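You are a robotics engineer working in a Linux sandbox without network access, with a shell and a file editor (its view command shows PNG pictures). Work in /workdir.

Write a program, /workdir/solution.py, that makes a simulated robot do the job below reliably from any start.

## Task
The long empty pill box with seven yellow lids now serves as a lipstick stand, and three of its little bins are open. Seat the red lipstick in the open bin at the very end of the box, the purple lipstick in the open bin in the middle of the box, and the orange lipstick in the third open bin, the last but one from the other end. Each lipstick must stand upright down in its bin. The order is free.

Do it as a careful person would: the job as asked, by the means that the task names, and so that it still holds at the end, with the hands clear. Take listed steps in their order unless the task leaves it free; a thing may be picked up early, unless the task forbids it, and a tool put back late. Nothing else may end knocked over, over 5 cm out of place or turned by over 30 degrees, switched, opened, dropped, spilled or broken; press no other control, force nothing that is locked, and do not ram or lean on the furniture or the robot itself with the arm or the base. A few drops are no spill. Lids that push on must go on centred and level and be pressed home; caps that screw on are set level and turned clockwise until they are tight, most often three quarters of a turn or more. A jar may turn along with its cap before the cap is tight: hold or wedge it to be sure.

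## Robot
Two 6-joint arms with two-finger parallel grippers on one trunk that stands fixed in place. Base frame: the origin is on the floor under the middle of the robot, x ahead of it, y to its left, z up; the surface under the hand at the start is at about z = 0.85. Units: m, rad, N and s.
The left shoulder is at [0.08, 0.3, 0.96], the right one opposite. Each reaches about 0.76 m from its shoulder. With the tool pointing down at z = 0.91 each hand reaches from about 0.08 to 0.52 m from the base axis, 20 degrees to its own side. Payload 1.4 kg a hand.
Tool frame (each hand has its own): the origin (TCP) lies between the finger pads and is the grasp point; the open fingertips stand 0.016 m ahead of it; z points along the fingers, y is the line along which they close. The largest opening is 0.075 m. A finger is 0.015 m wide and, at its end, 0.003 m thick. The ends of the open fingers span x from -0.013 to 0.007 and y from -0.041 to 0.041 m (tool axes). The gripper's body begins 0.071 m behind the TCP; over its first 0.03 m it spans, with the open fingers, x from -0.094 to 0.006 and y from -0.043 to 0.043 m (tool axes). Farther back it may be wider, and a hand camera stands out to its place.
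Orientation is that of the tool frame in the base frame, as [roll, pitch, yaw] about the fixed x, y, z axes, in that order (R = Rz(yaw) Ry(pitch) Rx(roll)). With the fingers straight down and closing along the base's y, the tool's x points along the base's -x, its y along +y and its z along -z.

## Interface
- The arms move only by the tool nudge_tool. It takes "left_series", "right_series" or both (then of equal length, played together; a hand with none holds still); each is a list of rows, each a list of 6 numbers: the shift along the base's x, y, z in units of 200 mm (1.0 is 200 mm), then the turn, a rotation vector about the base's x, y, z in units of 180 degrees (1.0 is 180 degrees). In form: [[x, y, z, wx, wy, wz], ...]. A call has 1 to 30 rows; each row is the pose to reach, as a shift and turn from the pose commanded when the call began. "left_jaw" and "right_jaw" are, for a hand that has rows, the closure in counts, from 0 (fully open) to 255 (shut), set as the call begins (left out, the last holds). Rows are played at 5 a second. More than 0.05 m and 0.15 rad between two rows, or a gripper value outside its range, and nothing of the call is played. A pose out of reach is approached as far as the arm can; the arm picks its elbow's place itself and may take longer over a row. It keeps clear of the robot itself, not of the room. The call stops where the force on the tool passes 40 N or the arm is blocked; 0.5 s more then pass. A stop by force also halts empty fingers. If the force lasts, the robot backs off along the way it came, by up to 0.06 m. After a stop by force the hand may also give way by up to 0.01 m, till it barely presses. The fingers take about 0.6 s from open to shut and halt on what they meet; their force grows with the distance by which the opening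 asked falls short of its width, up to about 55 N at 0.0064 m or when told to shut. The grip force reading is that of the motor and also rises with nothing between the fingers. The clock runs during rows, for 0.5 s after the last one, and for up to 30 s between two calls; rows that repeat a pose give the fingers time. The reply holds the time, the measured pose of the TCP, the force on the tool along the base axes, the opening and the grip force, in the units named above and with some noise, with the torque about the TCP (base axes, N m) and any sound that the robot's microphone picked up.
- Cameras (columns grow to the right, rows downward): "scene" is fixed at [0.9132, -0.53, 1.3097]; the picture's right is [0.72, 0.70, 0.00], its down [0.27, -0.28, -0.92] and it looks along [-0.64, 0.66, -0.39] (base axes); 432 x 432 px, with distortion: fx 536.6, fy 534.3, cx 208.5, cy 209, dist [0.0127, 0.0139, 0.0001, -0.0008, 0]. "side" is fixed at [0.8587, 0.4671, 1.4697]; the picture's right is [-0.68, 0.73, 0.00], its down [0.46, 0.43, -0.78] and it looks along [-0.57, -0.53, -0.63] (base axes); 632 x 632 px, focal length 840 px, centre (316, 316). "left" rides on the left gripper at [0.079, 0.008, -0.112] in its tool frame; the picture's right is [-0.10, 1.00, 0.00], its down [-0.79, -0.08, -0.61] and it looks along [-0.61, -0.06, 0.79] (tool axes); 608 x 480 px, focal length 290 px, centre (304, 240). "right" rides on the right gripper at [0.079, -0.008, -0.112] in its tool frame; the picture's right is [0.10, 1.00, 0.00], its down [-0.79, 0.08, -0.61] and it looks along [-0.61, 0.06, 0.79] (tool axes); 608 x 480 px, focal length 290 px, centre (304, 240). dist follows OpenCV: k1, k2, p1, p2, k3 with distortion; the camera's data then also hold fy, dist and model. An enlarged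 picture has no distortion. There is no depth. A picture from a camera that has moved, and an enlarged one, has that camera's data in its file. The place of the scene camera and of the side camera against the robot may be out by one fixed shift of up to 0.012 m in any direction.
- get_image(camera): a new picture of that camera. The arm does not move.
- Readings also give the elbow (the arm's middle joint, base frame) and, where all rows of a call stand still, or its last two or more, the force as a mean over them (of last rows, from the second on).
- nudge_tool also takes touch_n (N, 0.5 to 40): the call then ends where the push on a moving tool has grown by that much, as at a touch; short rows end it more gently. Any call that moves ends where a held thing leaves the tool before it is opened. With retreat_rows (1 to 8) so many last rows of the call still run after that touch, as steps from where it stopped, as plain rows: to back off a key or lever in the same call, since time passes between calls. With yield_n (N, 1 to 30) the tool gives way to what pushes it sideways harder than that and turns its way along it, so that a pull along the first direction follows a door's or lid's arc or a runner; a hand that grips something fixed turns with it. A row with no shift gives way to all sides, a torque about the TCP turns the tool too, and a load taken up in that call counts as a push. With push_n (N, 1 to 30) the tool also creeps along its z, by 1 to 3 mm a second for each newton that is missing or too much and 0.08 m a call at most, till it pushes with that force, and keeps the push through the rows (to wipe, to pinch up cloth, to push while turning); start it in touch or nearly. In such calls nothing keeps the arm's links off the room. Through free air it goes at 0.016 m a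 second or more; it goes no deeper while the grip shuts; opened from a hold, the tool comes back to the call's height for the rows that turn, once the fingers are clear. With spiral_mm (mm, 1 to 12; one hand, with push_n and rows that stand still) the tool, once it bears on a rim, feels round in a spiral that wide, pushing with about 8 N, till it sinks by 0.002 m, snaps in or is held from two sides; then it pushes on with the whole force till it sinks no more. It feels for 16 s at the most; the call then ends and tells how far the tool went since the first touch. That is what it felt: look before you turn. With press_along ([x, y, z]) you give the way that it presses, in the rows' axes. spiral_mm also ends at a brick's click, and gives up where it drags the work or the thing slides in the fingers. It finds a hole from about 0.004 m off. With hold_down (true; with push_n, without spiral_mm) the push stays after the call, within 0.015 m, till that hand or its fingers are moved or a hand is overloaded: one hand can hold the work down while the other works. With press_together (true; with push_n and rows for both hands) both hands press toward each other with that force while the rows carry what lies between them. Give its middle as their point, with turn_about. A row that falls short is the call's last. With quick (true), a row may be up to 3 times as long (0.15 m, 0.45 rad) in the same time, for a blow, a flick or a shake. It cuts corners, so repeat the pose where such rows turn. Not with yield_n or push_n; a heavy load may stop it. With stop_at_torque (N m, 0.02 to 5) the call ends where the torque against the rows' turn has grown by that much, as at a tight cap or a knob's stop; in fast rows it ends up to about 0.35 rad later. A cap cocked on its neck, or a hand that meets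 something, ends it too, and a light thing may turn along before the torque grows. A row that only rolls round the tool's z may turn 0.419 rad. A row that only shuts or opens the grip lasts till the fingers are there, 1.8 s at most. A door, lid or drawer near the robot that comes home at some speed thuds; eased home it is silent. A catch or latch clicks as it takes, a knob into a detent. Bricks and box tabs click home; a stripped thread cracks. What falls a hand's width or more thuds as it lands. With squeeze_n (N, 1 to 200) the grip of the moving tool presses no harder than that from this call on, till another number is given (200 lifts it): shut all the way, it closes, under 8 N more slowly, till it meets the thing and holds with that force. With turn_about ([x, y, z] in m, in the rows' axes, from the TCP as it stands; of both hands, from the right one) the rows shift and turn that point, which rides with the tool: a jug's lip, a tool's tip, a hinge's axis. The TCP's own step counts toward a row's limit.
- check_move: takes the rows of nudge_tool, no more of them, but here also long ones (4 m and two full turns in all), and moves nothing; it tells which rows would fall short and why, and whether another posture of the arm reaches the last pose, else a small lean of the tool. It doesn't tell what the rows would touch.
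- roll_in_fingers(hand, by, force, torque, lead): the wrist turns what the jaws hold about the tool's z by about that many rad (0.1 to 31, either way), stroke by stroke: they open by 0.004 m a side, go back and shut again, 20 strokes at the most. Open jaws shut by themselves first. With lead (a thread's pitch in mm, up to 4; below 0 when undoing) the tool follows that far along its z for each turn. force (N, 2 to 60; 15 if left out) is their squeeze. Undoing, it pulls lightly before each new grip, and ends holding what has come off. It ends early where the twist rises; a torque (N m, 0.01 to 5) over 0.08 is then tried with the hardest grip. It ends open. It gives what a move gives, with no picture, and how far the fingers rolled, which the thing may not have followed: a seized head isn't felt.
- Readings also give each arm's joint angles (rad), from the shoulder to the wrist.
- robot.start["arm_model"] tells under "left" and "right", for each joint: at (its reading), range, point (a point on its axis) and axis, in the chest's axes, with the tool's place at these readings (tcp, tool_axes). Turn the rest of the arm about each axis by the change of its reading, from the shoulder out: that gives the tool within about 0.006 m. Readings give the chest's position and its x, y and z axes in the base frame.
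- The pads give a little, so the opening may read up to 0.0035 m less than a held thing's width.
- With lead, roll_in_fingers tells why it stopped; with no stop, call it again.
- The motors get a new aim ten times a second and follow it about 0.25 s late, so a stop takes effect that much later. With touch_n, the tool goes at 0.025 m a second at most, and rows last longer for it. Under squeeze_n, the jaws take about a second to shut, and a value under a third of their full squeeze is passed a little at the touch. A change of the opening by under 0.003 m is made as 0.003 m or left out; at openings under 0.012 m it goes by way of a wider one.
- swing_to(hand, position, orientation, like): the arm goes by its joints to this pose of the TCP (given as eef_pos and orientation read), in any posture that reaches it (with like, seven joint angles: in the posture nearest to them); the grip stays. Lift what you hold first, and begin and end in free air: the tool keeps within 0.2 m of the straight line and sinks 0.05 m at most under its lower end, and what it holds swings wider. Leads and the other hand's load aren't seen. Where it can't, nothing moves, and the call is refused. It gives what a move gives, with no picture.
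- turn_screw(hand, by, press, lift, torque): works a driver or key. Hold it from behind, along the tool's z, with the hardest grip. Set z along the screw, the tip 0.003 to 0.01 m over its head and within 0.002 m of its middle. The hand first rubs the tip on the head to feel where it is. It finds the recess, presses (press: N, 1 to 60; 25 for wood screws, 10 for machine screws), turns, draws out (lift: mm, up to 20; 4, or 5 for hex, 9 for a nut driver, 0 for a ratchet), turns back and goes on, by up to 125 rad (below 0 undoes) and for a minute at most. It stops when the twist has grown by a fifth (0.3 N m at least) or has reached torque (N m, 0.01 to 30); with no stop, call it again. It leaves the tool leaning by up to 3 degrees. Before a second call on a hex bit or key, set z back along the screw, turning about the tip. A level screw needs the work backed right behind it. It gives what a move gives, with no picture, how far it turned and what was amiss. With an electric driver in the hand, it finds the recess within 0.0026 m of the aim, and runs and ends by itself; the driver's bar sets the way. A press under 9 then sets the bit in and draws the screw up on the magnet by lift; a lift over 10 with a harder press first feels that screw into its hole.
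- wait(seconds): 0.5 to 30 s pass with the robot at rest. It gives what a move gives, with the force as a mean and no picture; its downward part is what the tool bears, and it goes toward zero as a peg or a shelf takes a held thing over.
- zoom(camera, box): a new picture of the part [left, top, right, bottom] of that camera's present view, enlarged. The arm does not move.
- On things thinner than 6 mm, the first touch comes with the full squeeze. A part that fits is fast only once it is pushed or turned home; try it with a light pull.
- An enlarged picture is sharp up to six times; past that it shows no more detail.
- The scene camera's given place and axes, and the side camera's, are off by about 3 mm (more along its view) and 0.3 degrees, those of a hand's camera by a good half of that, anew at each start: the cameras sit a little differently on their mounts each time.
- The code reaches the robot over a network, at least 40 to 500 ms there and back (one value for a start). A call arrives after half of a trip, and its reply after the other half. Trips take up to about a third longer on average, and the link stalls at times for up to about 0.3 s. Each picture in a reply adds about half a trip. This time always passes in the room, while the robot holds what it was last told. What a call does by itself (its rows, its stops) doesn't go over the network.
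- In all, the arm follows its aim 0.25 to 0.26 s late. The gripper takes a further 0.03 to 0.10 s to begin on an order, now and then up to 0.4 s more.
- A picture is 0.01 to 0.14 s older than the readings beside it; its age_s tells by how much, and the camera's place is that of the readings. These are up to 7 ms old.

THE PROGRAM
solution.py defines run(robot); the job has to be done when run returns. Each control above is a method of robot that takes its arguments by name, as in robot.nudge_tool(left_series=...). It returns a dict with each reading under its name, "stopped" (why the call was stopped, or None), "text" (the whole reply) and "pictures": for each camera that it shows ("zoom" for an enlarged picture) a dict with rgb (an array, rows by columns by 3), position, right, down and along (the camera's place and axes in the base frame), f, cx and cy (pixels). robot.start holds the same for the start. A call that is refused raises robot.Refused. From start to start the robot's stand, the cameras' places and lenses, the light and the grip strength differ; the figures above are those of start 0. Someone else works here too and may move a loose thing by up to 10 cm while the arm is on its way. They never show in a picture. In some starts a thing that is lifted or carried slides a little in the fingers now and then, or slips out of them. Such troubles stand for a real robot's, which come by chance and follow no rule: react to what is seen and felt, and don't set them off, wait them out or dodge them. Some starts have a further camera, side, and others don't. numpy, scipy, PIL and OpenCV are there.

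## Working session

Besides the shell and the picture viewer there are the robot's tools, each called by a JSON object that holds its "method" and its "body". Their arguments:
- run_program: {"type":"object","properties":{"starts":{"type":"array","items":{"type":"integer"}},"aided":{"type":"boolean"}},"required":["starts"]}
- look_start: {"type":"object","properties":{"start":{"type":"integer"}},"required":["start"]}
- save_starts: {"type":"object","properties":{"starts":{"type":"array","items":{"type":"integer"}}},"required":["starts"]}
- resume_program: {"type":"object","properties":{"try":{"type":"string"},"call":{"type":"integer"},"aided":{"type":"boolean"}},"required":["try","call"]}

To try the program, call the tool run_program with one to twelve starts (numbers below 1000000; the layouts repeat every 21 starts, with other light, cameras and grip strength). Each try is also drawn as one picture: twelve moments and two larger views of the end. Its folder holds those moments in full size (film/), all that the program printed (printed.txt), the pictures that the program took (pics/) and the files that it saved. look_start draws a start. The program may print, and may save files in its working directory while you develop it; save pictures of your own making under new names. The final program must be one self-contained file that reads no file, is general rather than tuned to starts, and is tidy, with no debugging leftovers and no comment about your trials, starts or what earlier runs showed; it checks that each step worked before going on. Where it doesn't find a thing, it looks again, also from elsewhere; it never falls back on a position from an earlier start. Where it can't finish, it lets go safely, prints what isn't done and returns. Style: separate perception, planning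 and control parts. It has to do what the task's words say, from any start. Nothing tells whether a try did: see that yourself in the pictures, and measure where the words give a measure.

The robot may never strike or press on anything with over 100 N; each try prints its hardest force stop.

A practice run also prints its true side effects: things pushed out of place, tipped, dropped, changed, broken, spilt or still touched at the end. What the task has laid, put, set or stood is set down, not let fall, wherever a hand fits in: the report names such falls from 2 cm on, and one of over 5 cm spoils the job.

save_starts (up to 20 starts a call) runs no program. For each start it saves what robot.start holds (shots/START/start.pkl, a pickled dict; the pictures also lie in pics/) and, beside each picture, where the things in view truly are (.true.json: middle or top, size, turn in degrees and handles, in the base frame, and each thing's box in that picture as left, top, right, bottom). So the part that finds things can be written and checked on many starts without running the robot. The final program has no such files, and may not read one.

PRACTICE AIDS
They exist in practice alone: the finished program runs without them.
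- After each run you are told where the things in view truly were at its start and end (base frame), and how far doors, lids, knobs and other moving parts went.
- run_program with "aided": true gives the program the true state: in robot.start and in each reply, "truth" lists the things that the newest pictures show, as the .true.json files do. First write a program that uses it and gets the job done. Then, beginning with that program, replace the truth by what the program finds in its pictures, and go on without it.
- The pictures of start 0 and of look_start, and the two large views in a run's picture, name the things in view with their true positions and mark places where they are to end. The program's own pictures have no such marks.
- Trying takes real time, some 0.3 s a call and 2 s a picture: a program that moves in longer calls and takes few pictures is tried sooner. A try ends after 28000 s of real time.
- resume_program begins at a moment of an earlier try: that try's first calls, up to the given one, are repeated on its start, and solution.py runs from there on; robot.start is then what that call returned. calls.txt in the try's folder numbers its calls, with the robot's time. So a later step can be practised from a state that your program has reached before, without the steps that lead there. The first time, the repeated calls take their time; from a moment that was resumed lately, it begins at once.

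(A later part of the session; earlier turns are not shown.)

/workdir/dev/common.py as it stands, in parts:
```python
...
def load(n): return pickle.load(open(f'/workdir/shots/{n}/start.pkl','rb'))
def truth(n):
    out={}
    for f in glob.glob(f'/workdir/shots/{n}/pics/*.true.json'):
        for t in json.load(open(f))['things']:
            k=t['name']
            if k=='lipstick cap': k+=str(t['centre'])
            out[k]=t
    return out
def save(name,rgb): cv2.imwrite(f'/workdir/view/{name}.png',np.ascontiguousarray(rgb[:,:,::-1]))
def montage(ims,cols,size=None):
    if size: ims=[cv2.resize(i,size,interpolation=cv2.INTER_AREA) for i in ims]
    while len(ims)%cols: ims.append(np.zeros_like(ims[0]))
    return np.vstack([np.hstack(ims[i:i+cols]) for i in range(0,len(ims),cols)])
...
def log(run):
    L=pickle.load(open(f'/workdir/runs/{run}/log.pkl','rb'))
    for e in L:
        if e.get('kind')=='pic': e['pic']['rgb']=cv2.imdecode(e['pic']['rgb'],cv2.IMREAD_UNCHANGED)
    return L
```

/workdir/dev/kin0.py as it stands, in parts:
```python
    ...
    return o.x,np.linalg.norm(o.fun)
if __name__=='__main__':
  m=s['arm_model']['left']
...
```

View /workdir/view/a.png

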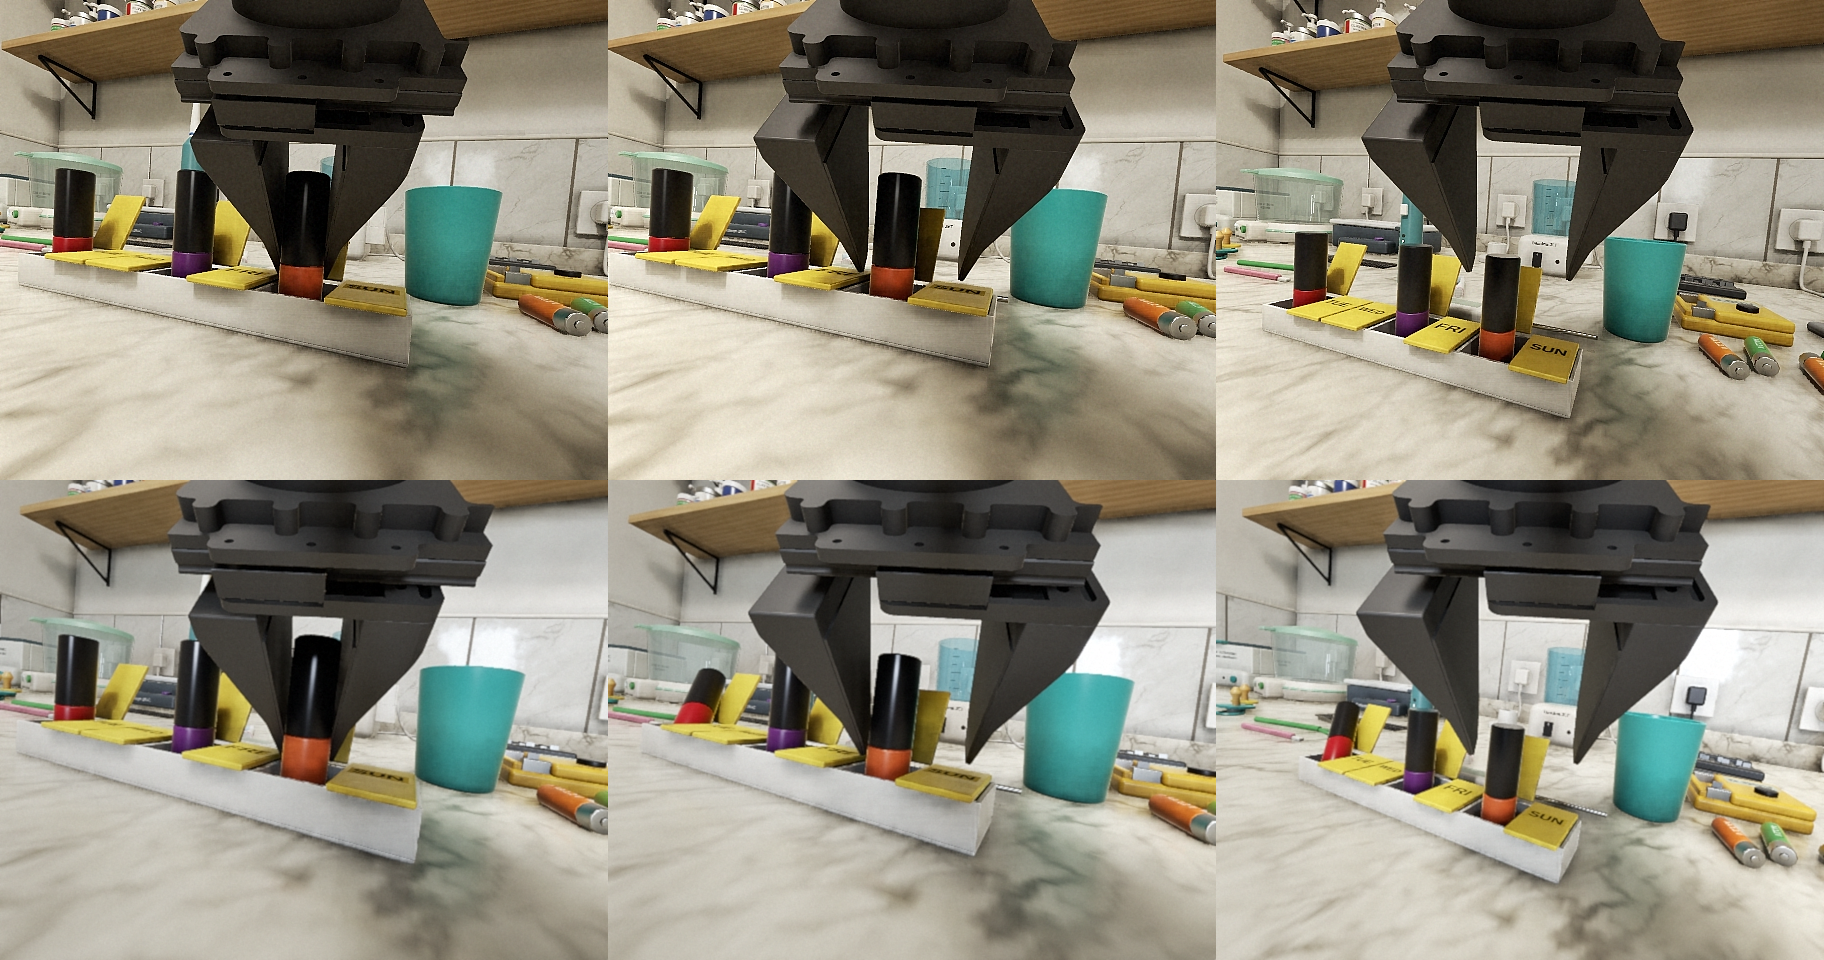

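```bash
cd /workdir/dev; cat > p0_head.py <<'E'
"""Seat three lipsticks upright in the three open bins of the yellow-lidded pill box.

Perception fits models of the box and the lipsticks to single pictures.  Planning picks an arm
and hand poses that are in reach and clear of things.  Control steers by what the hand's own
camera sees, because the hand lies some way off its readings.
"""
from dataclasses import dataclass
from itertools import product

import cv2
import numpy as np
from scipy.spatial.transform import Rotation

UP = np.array([0.0, 0.0, 1.0])
TABLE_Z = 0.85

# The lipstick, measured from its foot: a coloured base under a black cap.
RADIUS, SEAM, LENGTH = 0.0104, 0.028, 0.070

# The box in its own frame: x across it toward the hinges, y along it, z up from the counter.
BOX_HALF = np.array([0.020, 0.112])
BIN_PITCH, BIN_FLOOR, BIN_HALF = 0.03172, 0.003, np.array([0.018, 0.0147])
LID_TOP, LID_LENGTH, LID_WIDTH, LID_THICKNESS = 0.0230, 0.046, 0.0305, 0.0024
HINGE, LID_OPEN = np.array([0.020, 0.0, 0.0206]), np.radians(115)

# Each lipstick's bin, counted from the middle toward the end whose last bin is open.
BIN_OF = {"red": 3, "purple": 0, "orange": -2}


def unit(v):
    return v / np.linalg.norm(v, axis=-1, keepdims=True)


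def turn(rotation_vector):
    return Rotation.from_rotvec(rotation_vector).as_matrix()


def turn_of(matrix):
    return Rotation.from_matrix(matrix).as_rotvec()


def turn_between(a, b):
    """The shortest rotation that takes direction a to direction b."""
    axis = np.cross(a, b)
    size = np.linalg.norm(axis)
    return turn(axis / size * np.arctan2(size, a @ b)) if size > 1e-9 else np.eye(3)


def angle_between(a, b):
    return np.degrees(np.arccos(np.clip(a @ b, -1, 1)))


def heading(angle):
    return np.array([np.cos(angle), np.sin(angle), 0.0])


@dataclass(frozen=True)
class Pose:
    """A rigid placement: R holds the axes as columns, p the origin."""
    R: np.ndarray
    p: np.ndarray

    def __matmul__(self, other):
        return Pose(self.R @ other.R, self.R @ other.p + self.p)

    def __call__(self, points):
        return np.asarray(points) @ self.R.T + self.p

    def inverse(self):
        return Pose(self.R.T, -self.R.T @ self.p)

    def shifted(self, by):
        return Pose(self.R, self.p + by)

    @property
    def z(self):
        return self.R[:, 2]


def pose_along(axis, origin):
    """Some pose whose z is the given axis."""
    x = unit(np.cross(np.eye(3)[np.argmin(np.abs(axis))], axis))
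    return Pose(np.column_stack([x, np.cross(axis, x), axis]), np.asarray(origin, float))


E
cat > p1_percept.py <<'E'
# ----------------------------------------------------------------------------------------------
# Perception
# ----------------------------------------------------------------------------------------------

def ramp(value, low, high):
    return np.clip((value - low) / (high - low), 0, 1)


def white_gains(rgb):
    """Channel gains that make the pale, nearly grey parts of a picture neutral."""
    pixels = rgb[::4, ::4].reshape(-1, 3).astype(np.float32)
    top = pixels.max(axis=1)
    pale = (top > np.median(top)) & (top < 250) & (pixels.min(axis=1) > 0.6 * top)
    if pale.sum() < 200:
        return np.ones(3, np.float32)
    white = np.median(pixels[pale], axis=0)
    return white[1] / white


def colour_maps(rgb):
    """For each colour that matters, how surely each pixel has it (0 to 1)."""
    smooth = cv2.GaussianBlur(rgb, (0, 0), 0.7)
    hue, saturation, value = cv2.split(cv2.cvtColor(smooth, cv2.COLOR_RGB2HSV))
    chroma = saturation * value

    def hue_in(low, high, soft):
        off = np.abs((hue - (low + high) / 2 + 180) % 360 - 180)
        return ramp((high - low) / 2 - off, -soft, soft)

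    return {
        "yellow": hue_in(37, 72, 3) * ramp(chroma, 0.09 + 0.06 * value, 0.15 + 0.08 * value),
        "red": hue_in(-22, 7, 2) * ramp(saturation, 0.35, 0.5) * ramp(chroma, 0.05, 0.1),
        "orange": hue_in(7, 23, 2) * ramp(saturation, 0.4, 0.55) * ramp(chroma, 0.1, 0.16),
        "purple": hue_in(262, 332, 5) * ramp(saturation, 0.2, 0.35) * ramp(chroma, 0.03, 0.06),
        "black": ramp(-value, -0.36, -0.22) * ramp(-chroma, -0.11, -0.06),
    }


class View:
    """A picture with its colours sorted, and the pinhole camera that took it."""

    def __init__(self, picture, gains=None):
        self.f = float(picture["f"])
        self.centre = np.array([picture["cx"], picture["cy"]], float) - 0.5
        rgb = np.asarray(picture["rgb"])
        if picture.get("dist") is not None:
            def matrix(fy):
                return np.array([[self.f, 0, self.centre[0]], [0, fy, self.centre[1]], [0, 0, 1]])
            rgb = cv2.undistort(rgb, matrix(picture.get("fy", self.f)),
                                np.asarray(picture["dist"], float), None, matrix(self.f))
        self.gains = white_gains(rgb) if gains is None else gains
        self.rgb = (rgb * (self.gains / 255)).astype(np.float32)
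        self.size = np.array(rgb.shape[1::-1])
        self.colours = colour_maps(self.rgb)
        axes = np.column_stack([picture["right"], picture["down"], picture["along"]])
        self.camera = Pose(Rotation.from_matrix(axes).as_matrix(), np.array(picture["position"], float))

    def depth(self, points):
        return (np.asarray(points) - self.camera.p) @ self.camera.z

    def project(self, points):
        local = (np.asarray(points) - self.camera.p) @ self.camera.R
        return local[..., :2] / np.maximum(local[..., 2:], 1e-3) * self.f + self.centre

    def rays(self, pixels):
        """Directions through the pixels, scaled to unit depth."""
        flat = (np.asarray(pixels, float) - self.centre) / self.f
        return np.concatenate([flat, np.ones_like(flat[..., :1])], axis=-1) @ self.camera.R.T

    def at_height(self, pixels, z):
        rays = self.rays(pixels)
        return self.camera.p + rays * (z - self.camera.p[2]) / np.minimum(rays[..., 2:], -1e-6)

    def contains(self, pixels, margin=0):
        return np.all((pixels >= margin) & (pixels <= self.size - 1 - margin), axis=-1)

    def lookup(self, colour, pixels):
        """The colour's map at the nearest pixels; zero outside the picture."""
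        index = np.clip(np.rint(pixels), 0, self.size - 1).astype(int)
        return self.colours[colour][index[..., 1], index[..., 0]] * self.contains(pixels)


def outline(view, corners, spacing):
    """Points along the outline of a convex body, with outward normals in the picture."""
    pixels = view.project(corners)
    ring = cv2.convexHull(pixels.astype(np.float32), returnPoints=False).ravel()
    points, normals = [np.zeros((0, 3))], [np.zeros((0, 2))]
    for a, b in zip(ring, np.roll(ring, -1)):
        edge = pixels[b] - pixels[a]
        length = np.linalg.norm(edge)
        count = min(int(length / spacing + 0.7), 40)
        if count:
            share = (np.arange(count)[:, None] + 0.5) / count
            normal = np.array([edge[1], -edge[0]]) / length
            normal *= np.sign(normal @ (pixels[a] - pixels.mean(axis=0)))
            points.append(corners[a] + share * (corners[b] - corners[a]))
            normals.append(np.tile(normal, (count, 1)))
    return np.concatenate(points), np.concatenate(normals)


def paint(view, bodies):
    """The mask of the pixels that convex bodies cover."""
    mask = np.zeros(view.size[::-1], np.uint8)
    for corners in bodies:
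        if view.depth(corners).min() > 0.02:
            hull = cv2.convexHull(view.project(corners).astype(np.float32))
            cv2.fillConvexPoly(mask, np.rint(hull * 16).astype(np.int32), 1, shift=4)
    return mask.astype(bool)


def find_edges(view, colour, pixels, normals, reach):
    """How far along each normal the colour ends (pixels), and whether such an end is there."""
    def along(image, offsets):
        grid = (pixels[:, None] + offsets[..., None] * normals[:, None]).astype(np.float32)
        return cv2.remap(image, grid[..., 0], grid[..., 1], cv2.INTER_LINEAR,
                         borderMode=cv2.BORDER_REPLICATE)

    offsets = np.arange(-reach - 3, reach + 4, dtype=float)
    member = along(view.colours[colour], offsets[None])
    sums = member[:, :-2] + member[:, 1:-1] + member[:, 2:]
    drop = (sums[:, :-4] - sums[:, 4:]) / 3
    best = np.argmax(drop - 0.25 * np.abs(offsets[3:-3]) / reach, axis=1)
    found = drop[np.arange(len(best)), best] > 0.45
    edge = offsets[3:-3][best]
    window = np.linspace(-2.5, 2.5, 11)
    for _ in range(2):
        profile = along(view.rgb, edge[:, None] + window)
        inner, outer = profile[:, :1], profile[:, -1:]
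        contrast = ((inner - outer) ** 2).sum(axis=2) + 1e-6
        inside = np.clip(((profile - outer) * (inner - outer)).sum(axis=2) / contrast, 0, 1)
        edge = edge + np.clip(0.5 * (inside.sum(axis=1) - 0.5) - 2.5, -1.2, 1.2)
    return edge, found & view.contains(pixels + edge[:, None] * normals, 3)


def fit_outline(view, model, start, stiffness, reaches, prior=None):
    """Move a model until its outline lies on the picture's colour edges.

    model(pose) lists (colour, points, normals).  stiffness (6 x 6, inverse covariance of shift
    and turn) ties the pose to prior.  Returns the pose and the share of edges that agree.
    """
    prior = prior or start
    pose, swell, agree = start, 0.0, 0.0
    for reach in reaches:
        slopes, gaps, tried = [], [], 0
        for colour, points, normals in model(pose):
            pixels = view.project(points)
            seen = view.contains(pixels, 3) & (view.depth(points) > 0.02)
            if not seen.any():
                continue
            points, normals, pixels = points[seen], normals[seen], pixels[seen]
            edge, found = find_edges(view, colour, pixels, normals, reach)
            lean = -((pixels - view.centre) * normals).sum(axis=1, keepdims=True) / view.f
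            pull = np.hstack([normals, lean]) @ view.camera.R.T * view.f / view.depth(points)[:, None]
            slope = np.hstack([pull, np.cross(points - pose.p, pull), np.ones((len(pull), 1))])
            slopes.append(slope[found])
            gaps.append(edge[found] - swell)
            tried += len(found)
        if sum(map(len, gaps)) < 8:
            return pose, 0.0
        slope, gap = np.concatenate(slopes), np.concatenate(gaps)
        tie = np.zeros((7, 7))
        tie[:6, :6], tie[6, 6] = stiffness, 20.0
        strayed = np.r_[pose.p - prior.p, turn_of(pose.R @ prior.R.T), swell]
        step = np.zeros(7)
        for scale in np.geomspace(reach, max(reach / 6, 0.6), 5):
            weight = 1 / (1 + ((gap - slope @ step) / scale) ** 2) ** 2 / max(scale, 1.0) ** 2
            step = np.linalg.solve(slope.T @ (slope * weight[:, None]) + tie,
                                   slope.T @ (gap * weight) - tie @ strayed)
        pose = Pose(turn(step[3:6]) @ pose.R, pose.p + step[:3])
        swell += step[6]
        agree = (np.abs(gap - slope @ step) < 1.5).sum() / tried
    return pose, agree


def stiffness_of(shift, angle, axes=np.eye(3)):
    """Inverse covariance from the play along (m) and about (degrees) the given axes."""
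    matrix = np.zeros((6, 6))
    matrix[:3, :3] = axes @ np.diag(1 / np.square(shift * np.ones(3))) @ axes.T
    matrix[3:, 3:] = axes @ np.diag(1 / np.square(np.radians(angle) * np.ones(3))) @ axes.T
    return matrix


def best_apart(scores, places, count, apart):
    """Indices of the best scores whose places lie apart from each other."""
    chosen, scores = [], np.array(scores, float)
    while len(chosen) < count and np.isfinite(scores).any():
        chosen.append(int(np.argmax(scores)))
        scores[np.linalg.norm(places - places[chosen[-1]], axis=1) < apart] = -np.inf
    return chosen


def in_workspace(points):
    return (points[..., 0] > 0.2) & (points[..., 0] < 0.9) & (np.abs(points[..., 1]) < 0.55)


@dataclass(frozen=True)
class Box:
    """The pill box; way (+1 or -1) tells toward which end of its y the last bin is open."""
    pose: Pose
    way: int

    def bin_floor(self, colour):
        return self.pose([0.0, self.way * BIN_OF[colour] * BIN_PITCH, BIN_FLOOR])

    def on_lid(self, index, is_open, points):
        """Points given on a shut lid (from its hinge), for that lid open or shut."""
        hinge = Pose(turn([0, LID_OPEN * is_open, 0]), HINGE + [0, self.way * index * BIN_PITCH, 0])
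        return (self.pose @ hinge)(points)

    def lids(self, swell=0.0):
        top = LID_TOP - HINGE[2]
        corners = list(product((-LID_LENGTH - swell, swell),
                               (-LID_WIDTH / 2 - swell, LID_WIDTH / 2 + swell),
                               (top - LID_THICKNESS - swell, top + swell)))
        return [self.on_lid(i, i in BIN_OF.values(), corners) for i in range(-3, 4)]

    def probes(self):
        """Points that should look yellow, and points that mostly should not."""
        face = list(product((-0.039, -0.007), (-0.009, 0.009), (0.002,)))
        yes = [self.on_lid(i, i in BIN_OF.values(), face) for i in range(-3, 4)]
        no = [self.on_lid(i, i not in BIN_OF.values(), [(-0.036, 0, 0), (-0.022, 0, 0)])
              for i in range(-3, 4)]
        no += [self.on_lid(i, False, [(-0.058, 0, 0)]) for i in range(-3, 4)]
        no += [self.on_lid(i, False, [(-0.023, 0, 0)]) for i in (-4, 4)]
        return np.concatenate(yes), np.concatenate(no)

    def hides(self, view, points):
        """Which points lie down in a bin, out of the camera's sight."""
        local, eye = self.pose.inverse()(points), self.pose.inverse()(view.camera.p)
        rim = LID_TOP + 0.001
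        within = np.all(np.abs(local[:, :2]) < BOX_HALF, axis=1) & (local[:, 2] < rim)
        share = (rim - local[:, 2:]) / np.maximum(eye[2] - local[:, 2:], 1e-6)
        crossing = local + share * (eye - local)
        crossing[:, 1] -= np.rint(local[:, 1] / BIN_PITCH) * BIN_PITCH
        return within & np.any(np.abs(crossing[:, :2]) > BIN_HALF, axis=1)


def in_front(view):
    """Pixels that show the hand or a lipstick, which may stand before what is sought."""
    return np.maximum.reduce([view.colours[name] for name in ("black", *BIN_OF)]) > 0.4


def box_match(view, box):
    """How well the lids explain the yellow around them (0 to 1)."""
    lids, yellow = paint(view, box.lids()), view.colours["yellow"] > 0.5
    hit = (lids & yellow).sum()
    missed = (lids & ~yellow & ~in_front(view)).sum()
    extra = (paint(view, box.lids(swell=0.008)) & yellow & ~lids).sum()
    shown = sum(view.lookup("yellow", view.project(box.probes()[0])).reshape(7, 4).max(axis=1) > 0.5)
    return hit / max(hit + missed + extra, 1) * min(shown / 4, 1)


def fit_box(view, box, stiffness):
    """Refine a guess of the box; returns it with its match."""
    blocked = cv2.dilate(in_front(view).astype(np.uint8), np.ones((3, 3), np.uint8)).astype(bool)

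    def model(pose):
        lids = [lid for lid in Box(pose, box.way).lids() if view.depth(lid).min() > 0.03]
        if not lids:
            return []
        points, normals = map(np.concatenate, zip(*(outline(view, lid, 3.0) for lid in lids)))
        taken = paint(view, lids) | blocked
        free = np.ones(len(points), bool)
        for offset in (2.0, 4.0):
            beyond = np.clip(np.rint(view.project(points) + offset * normals), 0, view.size - 1)
            free &= ~taken[beyond[:, 1].astype(int), beyond[:, 0].astype(int)]
        return [("yellow", points[free], normals[free])]

    lid_pixels = LID_WIDTH * view.f / max(view.depth(box.pose.p), 0.1)
    widest = int(np.clip(0.3 * lid_pixels, 5, 20))
    reaches = [widest, widest, widest, (widest + 3) // 2, (widest + 3) // 2, 4, 3, 3]
    box = Box(fit_outline(view, model, box.pose, stiffness, reaches)[0], box.way)
    return box, box_match(view, box)


def guess_boxes(view, heights):
    """Likely level placements of the box, with the counter at any of these heights."""
    rows, columns = np.nonzero(view.colours["yellow"][::2, ::2] > 0.7)
    yaws = np.radians(np.arange(0, 360, 5))
    turns = turn(yaws[:, None] * UP)
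    guesses, scores = [], []
    for z in heights:
        spots = view.at_height(2.0 * np.column_stack([columns, rows]), z + LID_TOP)
        cells, votes = np.unique(np.rint(spots[in_workspace(spots), :2] / 0.008), axis=0,
                                 return_counts=True)
        spots = 0.008 * cells[np.argsort(-votes)[:500]]
        spots = np.column_stack([spots, np.full(len(spots), z)])
        for way, shut_lid in product((1, -1), (1, -1)):
            yes, no = Box(Pose(np.eye(3), np.zeros(3)), way).probes()
            anchor = np.array([HINGE[0] - LID_LENGTH / 2, way * shut_lid * BIN_PITCH, 0])
            for R in turns if len(spots) else ():
                origins = spots - R @ anchor
                score = (view.lookup("yellow", view.project(origins[:, None] + yes @ R.T)).mean(axis=1)
                         - view.lookup("yellow", view.project(origins[:, None] + no @ R.T)).mean(axis=1))
                guesses.append(Box(Pose(R, origins[np.argmax(score)]), way))
                scores.append(score.max())
    if not guesses:
        return []
    places = np.array([np.r_[g.pose.p, 0.08 * g.pose.R[:2, 0], g.way] for g in guesses])
    return [guesses[i] for i in best_apart(scores, places, 8, 0.014)]


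def find_box(view, play, expected=None):
    """The box in this view, or None; play is the doubt in the camera's tilt (degrees)."""
    stiffness = stiffness_of(0.05, [play, play, 20])
    best, best_match = None, 0.0
    if expected is not None:
        best, best_match = fit_box(view, expected, stiffness)
    if best_match < 0.85:
        heights = TABLE_Z + (np.array([0, -0.015, 0.015, -0.03, 0.03]) if play > 1 else np.zeros(1))
        for guess in guess_boxes(view, heights):
            box, match = fit_box(view, guess, stiffness)
            if match > best_match:
                best, best_match = box, match
            if best_match > 0.88:
                break
    return best if best_match > 0.7 else None


E
cat > build.sh <<'E'
#!/bin/sh
cd /workdir/dev; cat p0_head.py p1*.py $(ls p2*.py p3*.py p4*.py 2>/dev/null) > sol.py
E
chmod +x build.sh; ./build.sh
cat > t_boxfix.py <<'E'
from common import *
from sol import *
import sol,time,sys
for n in range(40):
    s=load(n);t=truth(n);c=np.array(t['thursday cell of the morning pill box']['top'])-[0,0,.003]
    out=[]
    for cam in ('scene','side'):
        t0=time.time();v=View(s['pictures'][cam]);b=find_box(v,.3)
        if b is None: out.append(cam+' NONE');continue
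        out.append(f"{cam} m={box_match(v,b):.2f} way={b.way} d={np.round((b.pose.p-c)*1e3)} r={np.round(np.degrees(turn_of(b.pose.R)),1)} {time.time()-t0:.1f}s")
    print(n,*out)
E
python3 t_boxfix.py
```

```text
0 scene m=0.89 way=1 d=[ -4.  14. -12.] r=[ 0.1 -0.1 -0.2] 0.2s side m=0.93 way=1 d=[-1.  5. -7.] r=[0.1 0.1 0.2] 0.3s
1 scene m=0.91 way=1 d=[-4.  5.  2.] r=[ 0.  -0.1 -0.3] 0.3s side m=0.93 way=1 d=[  0.  -2. -11.] r=[-0.1  0.1 -0.1] 0.3s
2 scene m=0.87 way=1 d=[ -0.  11. -13.] r=[ 0.  -0.  -0.7] 0.4s side m=0.94 way=1 d=[-3. -1. -6.] r=[ 0.1  0.  -0.2] 0.3s
3 scene m=0.81 way=1 d=[ -4. -27. -19.] r=[ 0.  -0.   0.1] 0.4s side m=0.90 way=1 d=[-2.  8. -5.] r=[ 0. -0.  0.] 0.5s
4 scene m=0.89 way=1 d=[ -9. -17. -10.] r=[ 0.  -0.  -0.2] 0.2s side m=0.93 way=1 d=[-1.  0. -5.] r=[-0.   0.1 -0.2] 0.5s
5 scene m=0.88 way=1 d=[ -6. -23. -20.] r=[0.  0.  0.1] 0.4s side m=0.94 way=1 d=[ 1. -2. -5.] r=[-0.   0.1 -0.1] 0.4s
6 scene m=0.91 way=1 d=[-1.  9. -9.] r=[ 0.2 -0.2 -0.2] 0.3s side m=0.75 way=1 d=[ 3. -3. -6.] r=[-0.1 -0.  -0.1] 0.5s
7 scene m=0.88 way=1 d=[  6.  13. -12.] r=[-0.  -0.  -0.2] 0.4s side m=0.93 way=1 d=[ 2.  1. -2.] r=[-0.   0.2 -0.1] 0.5s
8 scene m=0.88 way=1 d=[ -2. -10. -12.] r=[-0.  -0.1 -0.2] 0.4s side m=0.93 way=1 d=[ 2.  0. -6.] r=[ 0.1  0.  -0.2] 0.3s
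9 scene m=0.80 way=1 d=[ 3. 10. -4.] r=[ 0.  -0.   0.3] 0.5s side m=0.92 way=1 d=[-1. -0. -8.] r=[ 0.1 -0.  -0.1] 0.3s
10 scene m=0.92 way=1 d=[  1.   2. -10.] r=[ 0.2 -0.2 -0.2] 0.3s side m=0.94 way=1 d=[ 3. -0. -5.] r=[ 0.1  0.1 -0.2] 0.4s
11 scene m=0.92 way=1 d=[ -3.   6. -10.] r=[ 0.1 -0.2 -0.1] 0.3s side m=0.92 way=1 d=[ -0.   1. -11.] r=[ 0.1 -0.1 -0.2] 0.4s
12 scene m=0.89 way=1 d=[ -4. -18. -16.] r=[0.2 0.1 0.2] 0.3s side m=0.76 way=1 d=[-0. -3. -3.] r=[ 0.  -0.  -0.7] 0.5s
13 scene m=0.91 way=1 d=[-6.  7. -4.] r=[ 0.1 -0.1 -0.4] 0.3s side m=0.93 way=1 d=[ 4. -8. -4.] r=[-0.1 -0.2  0.2] 0.3s
14 scene m=0.86 way=1 d=[-5. -5. -9.] r=[ 0.1 -0.   0.4] 0.4s side m=0.92 way=1 d=[-5. -3. -5.] r=[-0.   0.2 -0.2] 0.5s
15 scene m=0.92 way=1 d=[ -4. -11. -12.] r=[ 0.   0.  -0.2] 0.3s side m=0.92 way=1 d=[ 2. -2. -8.] r=[ 0.2 -0.3 -0.3] 0.3s
16 scene m=0.74 way=1 d=[ -5. -12. -10.] r=[-0.1 -0.   0.6] 0.4s side m=0.92 way=1 d=[-0.  2. -4.] r=[ 0.1 -0.2  0.1] 0.3s
17 scene m=0.88 way=1 d=[ -4. -21. -10.] r=[0.  0.  0.3] 0.4s side m=0.93 way=1 d=[ 0. -4. -7.] r=[-0.   0.1 -0.1] 0.5s
18 scene m=0.92 way=1 d=[-8.  8. -6.] r=[ 0.2 -0.2  0.2] 0.3s side m=0.74 way=1 d=[-1.  2. -4.] r=[-0.   0.1 -0.2] 0.4s
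19 scene m=0.90 way=1 d=[ -9. -11. -11.] r=[-0.  -0.1 -0. ] 0.2s side m=0.93 way=1 d=[ 2.  5. -7.] r=[ 0.1  0.  -0.1] 0.5s
20 scene m=0.89 way=1 d=[ -2.  -9. -13.] r=[0.1 0.1 0.4] 0.2s side m=0.89 way=1 d=[ -5.   7. -12.] r=[ 0.3 -0.1 -0.2] 0.3s
21 scene m=0.70 way=1 d=[-3. -6. -8.] r=[-0.   0.  -0.2] 0.4s side m=0.93 way=1 d=[-2. -2. -5.] r=[ 0.   0.2 -0.1] 0.5s
22 scene m=0.88 way=1 d=[ -7.  16. -17.] r=[ 0.1 -0.1 -0.6] 0.6s side m=0.93 way=1 d=[-4.  1. -6.] r=[0.  0.2 0.1] 0.5s
23 scene m=0.91 way=1 d=[-8.  9. -5.] r=[ 0.1 -0.2  0.1] 0.3s side m=0.94 way=1 d=[-4. -2. -8.] r=[ 0.1  0.1 -0. ] 0.3s
24 scene m=0.89 way=1 d=[ -7. -14.  -7.] r=[-0.1 -0.1  0. ] 0.3s side m=0.92 way=1 d=[-3. -2. -5.] r=[ 0.  -0.   0.1] 0.3s
25 scene m=0.87 way=1 d=[ -3. -10. -14.] r=[0.1 0.  0.5] 0.4s side m=0.92 way=1 d=[  2.   4. -10.] r=[ 0.  -0.1 -0.1] 0.3s
26 scene m=0.90 way=1 d=[-3. 11. -9.] r=[ 0.1 -0.   0. ] 0.3s side m=0.93 way=1 d=[-2.  2.  0.] r=[-0.1  0.  -0.2] 0.3s
27 scene m=0.89 way=1 d=[ -6.  14. -11.] r=[ 0.1 -0.1 -0.2] 0.3s side m=0.94 way=1 d=[-3. -4. -6.] r=[-0.   0.1  0. ] 0.4s
28 scene m=0.90 way=1 d=[  0. -13. -14.] r=[0.1 0.1 0.6] 0.3s side m=0.95 way=1 d=[-1. -2. -7.] r=[0.  0.  0.1] 0.4s
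29 scene m=0.88 way=1 d=[ 2. -6. -8.] r=[0.1 0.1 0.2] 0.3s side m=0.92 way=1 d=[ 1. -1. -4.] r=[ 0.  -0.1  0.1] 0.3s
30 scene m=0.90 way=1 d=[-8. 12. -4.] r=[ 0.  -0.1 -0.2] 0.3s side m=0.92 way=1 d=[ 2.  3. -5.] r=[-0.2 -0.1 -0. ] 0.3s
31 scene m=0.91 way=1 d=[-10. -14. -13.] r=[ 0.1 -0.  -0.4] 0.2s side m=0.92 way=1 d=[ 4.  0. -6.] r=[ 0.2 -0.2 -0.2] 0.3s
32 scene m=0.82 way=1 d=[-11. -12. -15.] r=[ 0.  -0.1 -0.2] 0.4s side m=0.92 way=1 d=[ 2. -0. -6.] r=[ 0.   0.  -0.1] 0.5s
33 scene m=0.92 way=1 d=[-3.  2. -8.] r=[ 0.2 -0.1 -0. ] 0.3s side m=0.94 way=1 d=[-3. -3. -8.] r=[-0.1 -0.   0. ] 0.3s
34 scene m=0.88 way=1 d=[-12. -16. -15.] r=[0.  0.  0.4] 0.3s side m=0.91 way=1 d=[-4. -4. -9.] r=[-0.   0.1 -0.4] 0.3s
35 scene m=0.91 way=1 d=[ -6.  14. -10.] r=[ 0.2 -0.2 -0.3] 0.2s side m=0.94 way=1 d=[-1.  1. -5.] r=[-0.   0.1 -0.2] 0.3s
36 scene m=0.91 way=1 d=[ 4. 12. -6.] r=[ 0.2 -0.2 -0.4] 0.2s side m=0.93 way=1 d=[ 4. -1. -9.] r=[ 0.  -0.   0.1] 0.3s
37 scene m=0.87 way=1 d=[ -8. -19. -15.] r=[ 0.1 -0.1  0.1] 0.4s side m=0.89 way=1 d=[ 0.  5. -6.] r=[ 0.1 -0.  -0.6] 0.3s
38 scene m=0.89 way=1 d=[-12. -10. -10.] r=[ 0.1 -0.   0.3] 0.3s side m=0.92 way=1 d=[  2.  -0. -10.] r=[ 0.   0.  -0.3] 0.5s
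39 scene m=0.76 way=1 d=[-10. -12.  -6.] r=[-0.   0.   0.4] 0.4s side m=0.91 way=1 d=[-4. -2. -3.] r=[-0.  0. -0.] 0.3s
```

```bash
cd /workdir/dev; sed -i 's/0.03172, 0.003/0.03175, 0.003/' p0_head.py; ./build.sh; cat > t_boxhand.py <<'E'
from common import *
from sol import *
import sol,time,sys
out=[]
for n in (15,25,9,2,8,35):
    for e in log(f'005_start{n}'):
        if e['kind']!='pic' or e['cam'] not in('left','right') or e['box']: continue
        t={t['name']:t for t in e['truth']}
        v=View(e['pic']);t0=time.time();b=find_box(v,4)
        if b is None: print(n,e['label'],'NONE');save(f'none_{n}_'+e['label'].replace(' ','_'),e['pic']['rgb']);continue
        k=t.get('thursday cell of the morning pill box')
        if not k: continue
        Bt=Pose(turn(UP*np.radians(k['yaw']+90)),np.array(k['top'])-[0,0,.003])
        C=Bt@b.pose.inverse();H=Pose(e['R'],e['p']);Ht=C@H
        out.append((n,e['label'],e['pic'],b,H,Ht))
        if n in (8,25) and e['label'].split()[1] in ('far','around','lifted','seated','left') or box_match(v,b)<.85: print(n,e['label'],f'm={box_match(v,b):.2f}',np.round((Ht.p-H.p)*1e3,1),np.round(np.degrees(turn_of(C.R)),1),f'{time.time()-t0:.1f}s')
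pickle.dump(out,open('boxhand.pkl','wb'));print(len(out))
for n in (15,25,9,2,8,35):
  for side in (0,1):
    a=np.array([np.r_[(Ht.p-H.p)*1e3,np.degrees(turn_of(Ht.R@H.R.T))] for m,l,p,b,H,Ht in out if m==n and l.startswith('orange')==side])
    print(n,side,np.round(a.mean(0),1),np.round(a.std(0),1))
E
python3 t_boxhand.py
```

```text
15 red far m=0.78 [ 2.4 -0.1  0.5] [ 4.8  1.  -0.4] 2.3s
15 red near NONE
15 red around NONE
15 red lifted m=0.79 [ 1.1 -0.4 -3.4] [ 4.4  1.  -1. ] 2.2s
15 red hover m=0.85 [-0.6 -1.  -4.7] [ 4.4  0.3 -0.6] 2.6s
15 red seated m=0.80 [-0.6  0.  -4.8] [ 4.5  0.4 -0.4] 2.1s
15 red opened NONE
15 purple far m=0.78 [ 4.2 -0.2 -2.4] [ 4.7 -0.2 -0.5] 2.7s
15 purple near NONE
15 purple around NONE
15 purple lifted m=0.82 [ 2.8  0.8 -5.9] [ 4.6 -0.4 -1. ] 2.5s
25 red far m=0.87 [-2.5  0.3 -0.3] [2.8 0.9 0.6] 2.5s
25 red near m=0.82 [-3.3  0.4 -3.3] [2.7 0.4 0.1] 1.5s
25 red around NONE
25 red lifted m=0.85 [-3.2  0.6 -3.6] [2.7 0.7 0.2] 2.0s
25 red seated m=0.88 [-2.1  4.2 -4.3] [2.6 0.6 0.3] 2.5s
25 red opened m=0.85 [-1.5  4.2 -4.3] [2.5 0.7 0. ] 2.4s
25 red left m=0.89 [-1.4  3.6 -4.6] [ 2.4  0.5 -0.1] 2.8s
25 purple far m=0.83 [ 0.3  2.3 -5.7] [ 2.8 -0.6 -0. ] 2.6s
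25 purple near m=0.80 [-1.5 -0.3 -4.5] [3.  0.  0.1] 1.9s
25 purple around NONE
25 purple lifted m=0.85 [-0.5  1.  -5.4] [ 2.9  0.2 -0.4] 2.2s
25 purple hover NONE
25 purple seated NONE
25 purple opened NONE
25 purple left m=0.90 [ 0.9  4.1 -6.3] [ 2.4  0.4 -0.8] 2.8s
25 orange far m=0.88 [ -2.5  -5.5 -19. ] [-1.1  3.6 -0.5] 1.9s
25 orange near m=0.82 [ -4.8   0.9 -17.6] [-1.4  3.5 -2. ] 1.0s
25 orange around NONE
25 orange lifted m=0.86 [ -2.9  -5.4 -18.9] [-1.2  3.5 -0.5] 1.8s
25 orange seated m=0.90 [ -1.2  -8.4 -17.8] [-1.4  4.2  0.2] 2.1s
25 orange left m=0.92 [ -1.3 -10.3 -18.3] [-1.5  3.7 -0.4] 2.8s
9 red near m=0.83 [-6.9 -0.  -0. ] [ 1.8  0.7 -0.6] 2.0s
9 red around NONE
9 purple far m=0.83 [-3.5  1.1 -4.6] [ 1.9 -0.1 -1.6] 3.0s
9 purple near m=0.81 [-3.6 -0.5 -3.3] [ 2.1  0.2 -0.8] 2.7s
9 purple around m=0.81 [-2.7  1.3 -3.1] [ 2.1  0.5 -1.2] 1.7s
9 purple opened m=0.84 [-2.6  1.1 -3.2] [ 1.9  0.1 -1.1] 2.7s
9 orange near NONE
9 orange around NONE
9 orange lifted m=0.84 [-4.5  0.4 -1.2] [-5.2 -1.5  3.2] 2.7s
9 orange opened NONE
2 red near m=0.83 [-5.2 -0.3 -3.3] [-1.4  1.1 -1.6] 2.1s
2 red around m=0.81 [-6.1  0.2 -3.3] [-1.6  1.4 -1.4] 1.3s
2 purple near m=0.80 [-4.8 -1.6 -5.4] [-1.   1.5 -1.3] 2.1s
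2 purple around NONE
2 purple seated m=0.85 [-2.5  1.2 -6.2] [-1.2  1.4 -1.9] 2.5s
2 purple opened m=0.80 [-2.8  0.8 -5.9] [-1.2  1.4 -1.7] 2.4s
2 orange near m=0.83 [-5.8  0.3 -1.2] [-1.4  0.  -0.4] 2.2s
2 orange around m=0.83 [-6.5 -3.2 -0. ] [-1.5  0.3 -0.3] 1.6s
2 orange lifted m=0.84 [-2.8 -2.1 -2.7] [-1.2 -0.1 -0.2] 2.8s
8 red far m=0.85 [-4.6 -3.8 13.6] [-1.2 -2.   2.9] 2.2s
8 red near m=0.83 [-9.3 -4.6 13.8] [-0.8 -2.   3.2] 1.8s
8 red around m=0.77 [-8.5 -4.1 11.7] [-0.9 -2.2  3. ] 1.4s
8 red lifted m=0.86 [-5.2 -2.4 11.5] [-0.8 -1.9  2.7] 2.3s
8 red seated m=0.89 [-6.8 -0.6  9.6] [-0.8 -2.7  2.9] 2.2s
8 red left m=0.89 [-6.5 -1.  10.1] [-0.9 -2.8  2.8] 2.3s
8 purple far m=0.83 [-5.8 -7.1  8.9] [-1.9 -2.8  2.5] 2.0s
8 purple near m=0.83 [-6.7 -7.4  9.6] [-1.5 -2.7  2.6] 2.4s
8 purple around m=0.78 [-6.6 -4.   8.6] [-1.5 -2.7  1.7] 2.0s
8 purple lifted m=0.85 [-6.4 -5.2  8.9] [-1.6 -2.5  2.1] 2.4s
8 purple seated m=0.85 [-4.5 -2.9  8.2] [-1.4 -2.7  2.4] 2.7s
8 purple opened m=0.84 [-4.5 -2.7  8.3] [-1.5 -2.9  2.2] 2.7s
8 purple left m=0.90 [-4.6 -2.8  8.2] [-1.6 -2.6  2.1] 2.6s
8 orange far m=0.88 [  5.5  -4.7 -21.8] [-3.7  4.6  1.6] 2.3s
8 orange near NONE
8 orange around NONE
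8 orange lifted NONE
8 orange seated NONE
8 orange opened NONE
8 orange left m=0.92 [  6.5 -11.6 -22.2] [-3.9  4.7  1.3] 3.0s
35 red around m=0.82 [-3.4  1.7 -4.1] [ 0.2  1.4 -0.9] 1.1s
35 purple far m=0.84 [-0.9  1.5 -7.4] [ 1.2  0.7 -1.4] 3.1s
35 purple near m=0.81 [-0.6  1.  -7.2] [ 1.1  0.9 -1.3] 2.3s
35 purple around NONE
35 purple seated NONE
35 purple opened NONE
35 orange around m=0.85 [-4.8 -0.6 -2.2] [-0.2  1.4 -2.5] 1.4s
35 orange hover NONE
35 orange hover NONE
35 orange hover NONE
35 orange seated NONE
35 orange opened NONE
35 orange left NONE
168
15 0 [ 1.3 -0.5 -4.9  4.4  0.2 -0.9] [1.3 1.1 1.7 0.1 0.6 0.4]
15 1 [-4.1  0.4  4.4 -0.7 -1.2  0.6] [2.7 1.9 1.2 0.2 0.3 0.5]
25 0 [-1.6  1.7 -4.4  2.6  0.5 -0.1] [1.1 1.6 1.3 0.2 0.5 0.4]
25 1 [ -1.6  -7.4 -18.   -1.3   3.9  -0.4] [1.4 3.2 0.6 0.1 0.3 0.6]
9 0 [-4.   1.5 -2.3  1.8  0.5 -1. ] [1.5 1.3 1.4 0.2 0.4 0.5]
9 1 [-5.  -1.2 -0.9 -5.4 -1.5  3.4] [0.8 1.2 0.7 0.2 0.3 0.3]
2 0 [-3.9  1.2 -4.8 -1.3  1.4 -1.4] [1.4 1.4 1.3 0.1 0.2 0.3]
2 1 [-4.4 -3.  -1.5 -1.4  0.1 -0.1] [1.4 1.6 1.1 0.2 0.4 0.4]
8 0 [-6.3 -3.5  9.8 -1.2 -2.5  2.6] [1.3 1.9 1.6 0.4 0.3 0.4]
8 1 [  7.4 -10.4 -22.1  -3.8   4.9   1.6] [1.1 2.6 0.4 0.1 0.3 0.2]
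35 0 [-0.7  2.4 -6.   0.6  1.2 -1.3] [1.3 1.5 1.9 0.2 0.3 0.3]
35 1 [-2.7 -1.2 -2.6 -0.2  1.3 -2.4] [1.6 1.5 1.2 0.2 0.2 0.2]
```

```bash
cd /workdir/dev; ls; cat > t_box2.py <<'E'
from common import *
from sol import *
import sol,time,sys
D=pickle.load(open('boxhand.pkl','rb'))
def overlay(v,bodies,col=(0,0,255),k=1):
    im=np.ascontiguousarray((np.clip(v.rgb,0,1)*255).astype(np.uint8))
    for c in bodies:
        if v.depth(c).min()>.02:
            h=cv2.convexHull(v.project(c).astype(np.float32));cv2.polylines(im,[np.rint(h*16).astype(np.int32)],True,col,1,cv2.LINE_AA,4)
    return im
if __name__=='__main__':
  out=[];ims=[]
  for n in (15,25,9,2,8,35):
    for e in log(f'005_start{n}'):
        if e['kind']!='pic' or e['cam'] not in('left','right') or e['box']: continue
        t={t['name']:t for t in e['truth']}
        k=t.get('thursday cell of the morning pill box')
        if not k: continue
        a=np.array([np.r_[(Ht.p-H.p),(turn_of(Ht.R@H.R.T))] for m,l,p,b,H,Ht in D if m==n and l.startswith('orange')==(e['cam']=='right')]).mean(0)
        H=Pose(e['R'],e['p']);Ht=Pose(turn(a[3:])@H.R,H.p+a[:3])
        Bt=Pose(turn(UP*np.radians(k['yaw']+90)),np.array(k['top'])-[0,0,.003])
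        v=View(e['pic']);b,m=fit_box(v,Box(H@Ht.inverse()@Bt,1),stiffness_of(.05,[4,4,20]))
        out.append((n,e['label'],e['pic'],b,H,Bt@b.pose.inverse()@H,m,e['truth']))
        if m<.78:
            print(n,e['label'],round(m,2))
            if len(ims)<12:
                y=np.repeat((v.colours['yellow']*255).astype(np.uint8)[...,None],3,2)
                ims+=[overlay(v,b.lids())[::-1,::-1][160:400],y[::-1,::-1][160:400]]
  pickle.dump(out,open('boxhand2.pkl','wb'))
  print(np.percentile([o[6] for o in out],[0,5,25,50,75,100]))
  if ims: save('a',montage(ims,2))
E
python3 t_box2.py
```

```text
boxhand.pkl
build.sh
col.py
common.py
kin0.py
p0_head.py
p1_percept.py
sol.py
t_boxfix.py
t_boxhand.py
15 red far 0.78
15 red near 0.62
15 red around 0.72
15 purple near 0.71
15 purple around 0.57
25 red around 0.78
25 purple around 0.76
2 purple around 0.77
8 red around 0.77
8 purple around 0.78
35 purple around 0.77
35 orange hover 0.49
35 orange hover 0.49
35 orange hover 0.48
35 orange seated 0.49
35 orange opened 0.48
35 orange left 0.24
[0.2374 0.7563 0.8416 0.8789 0.9045 0.9306]
```

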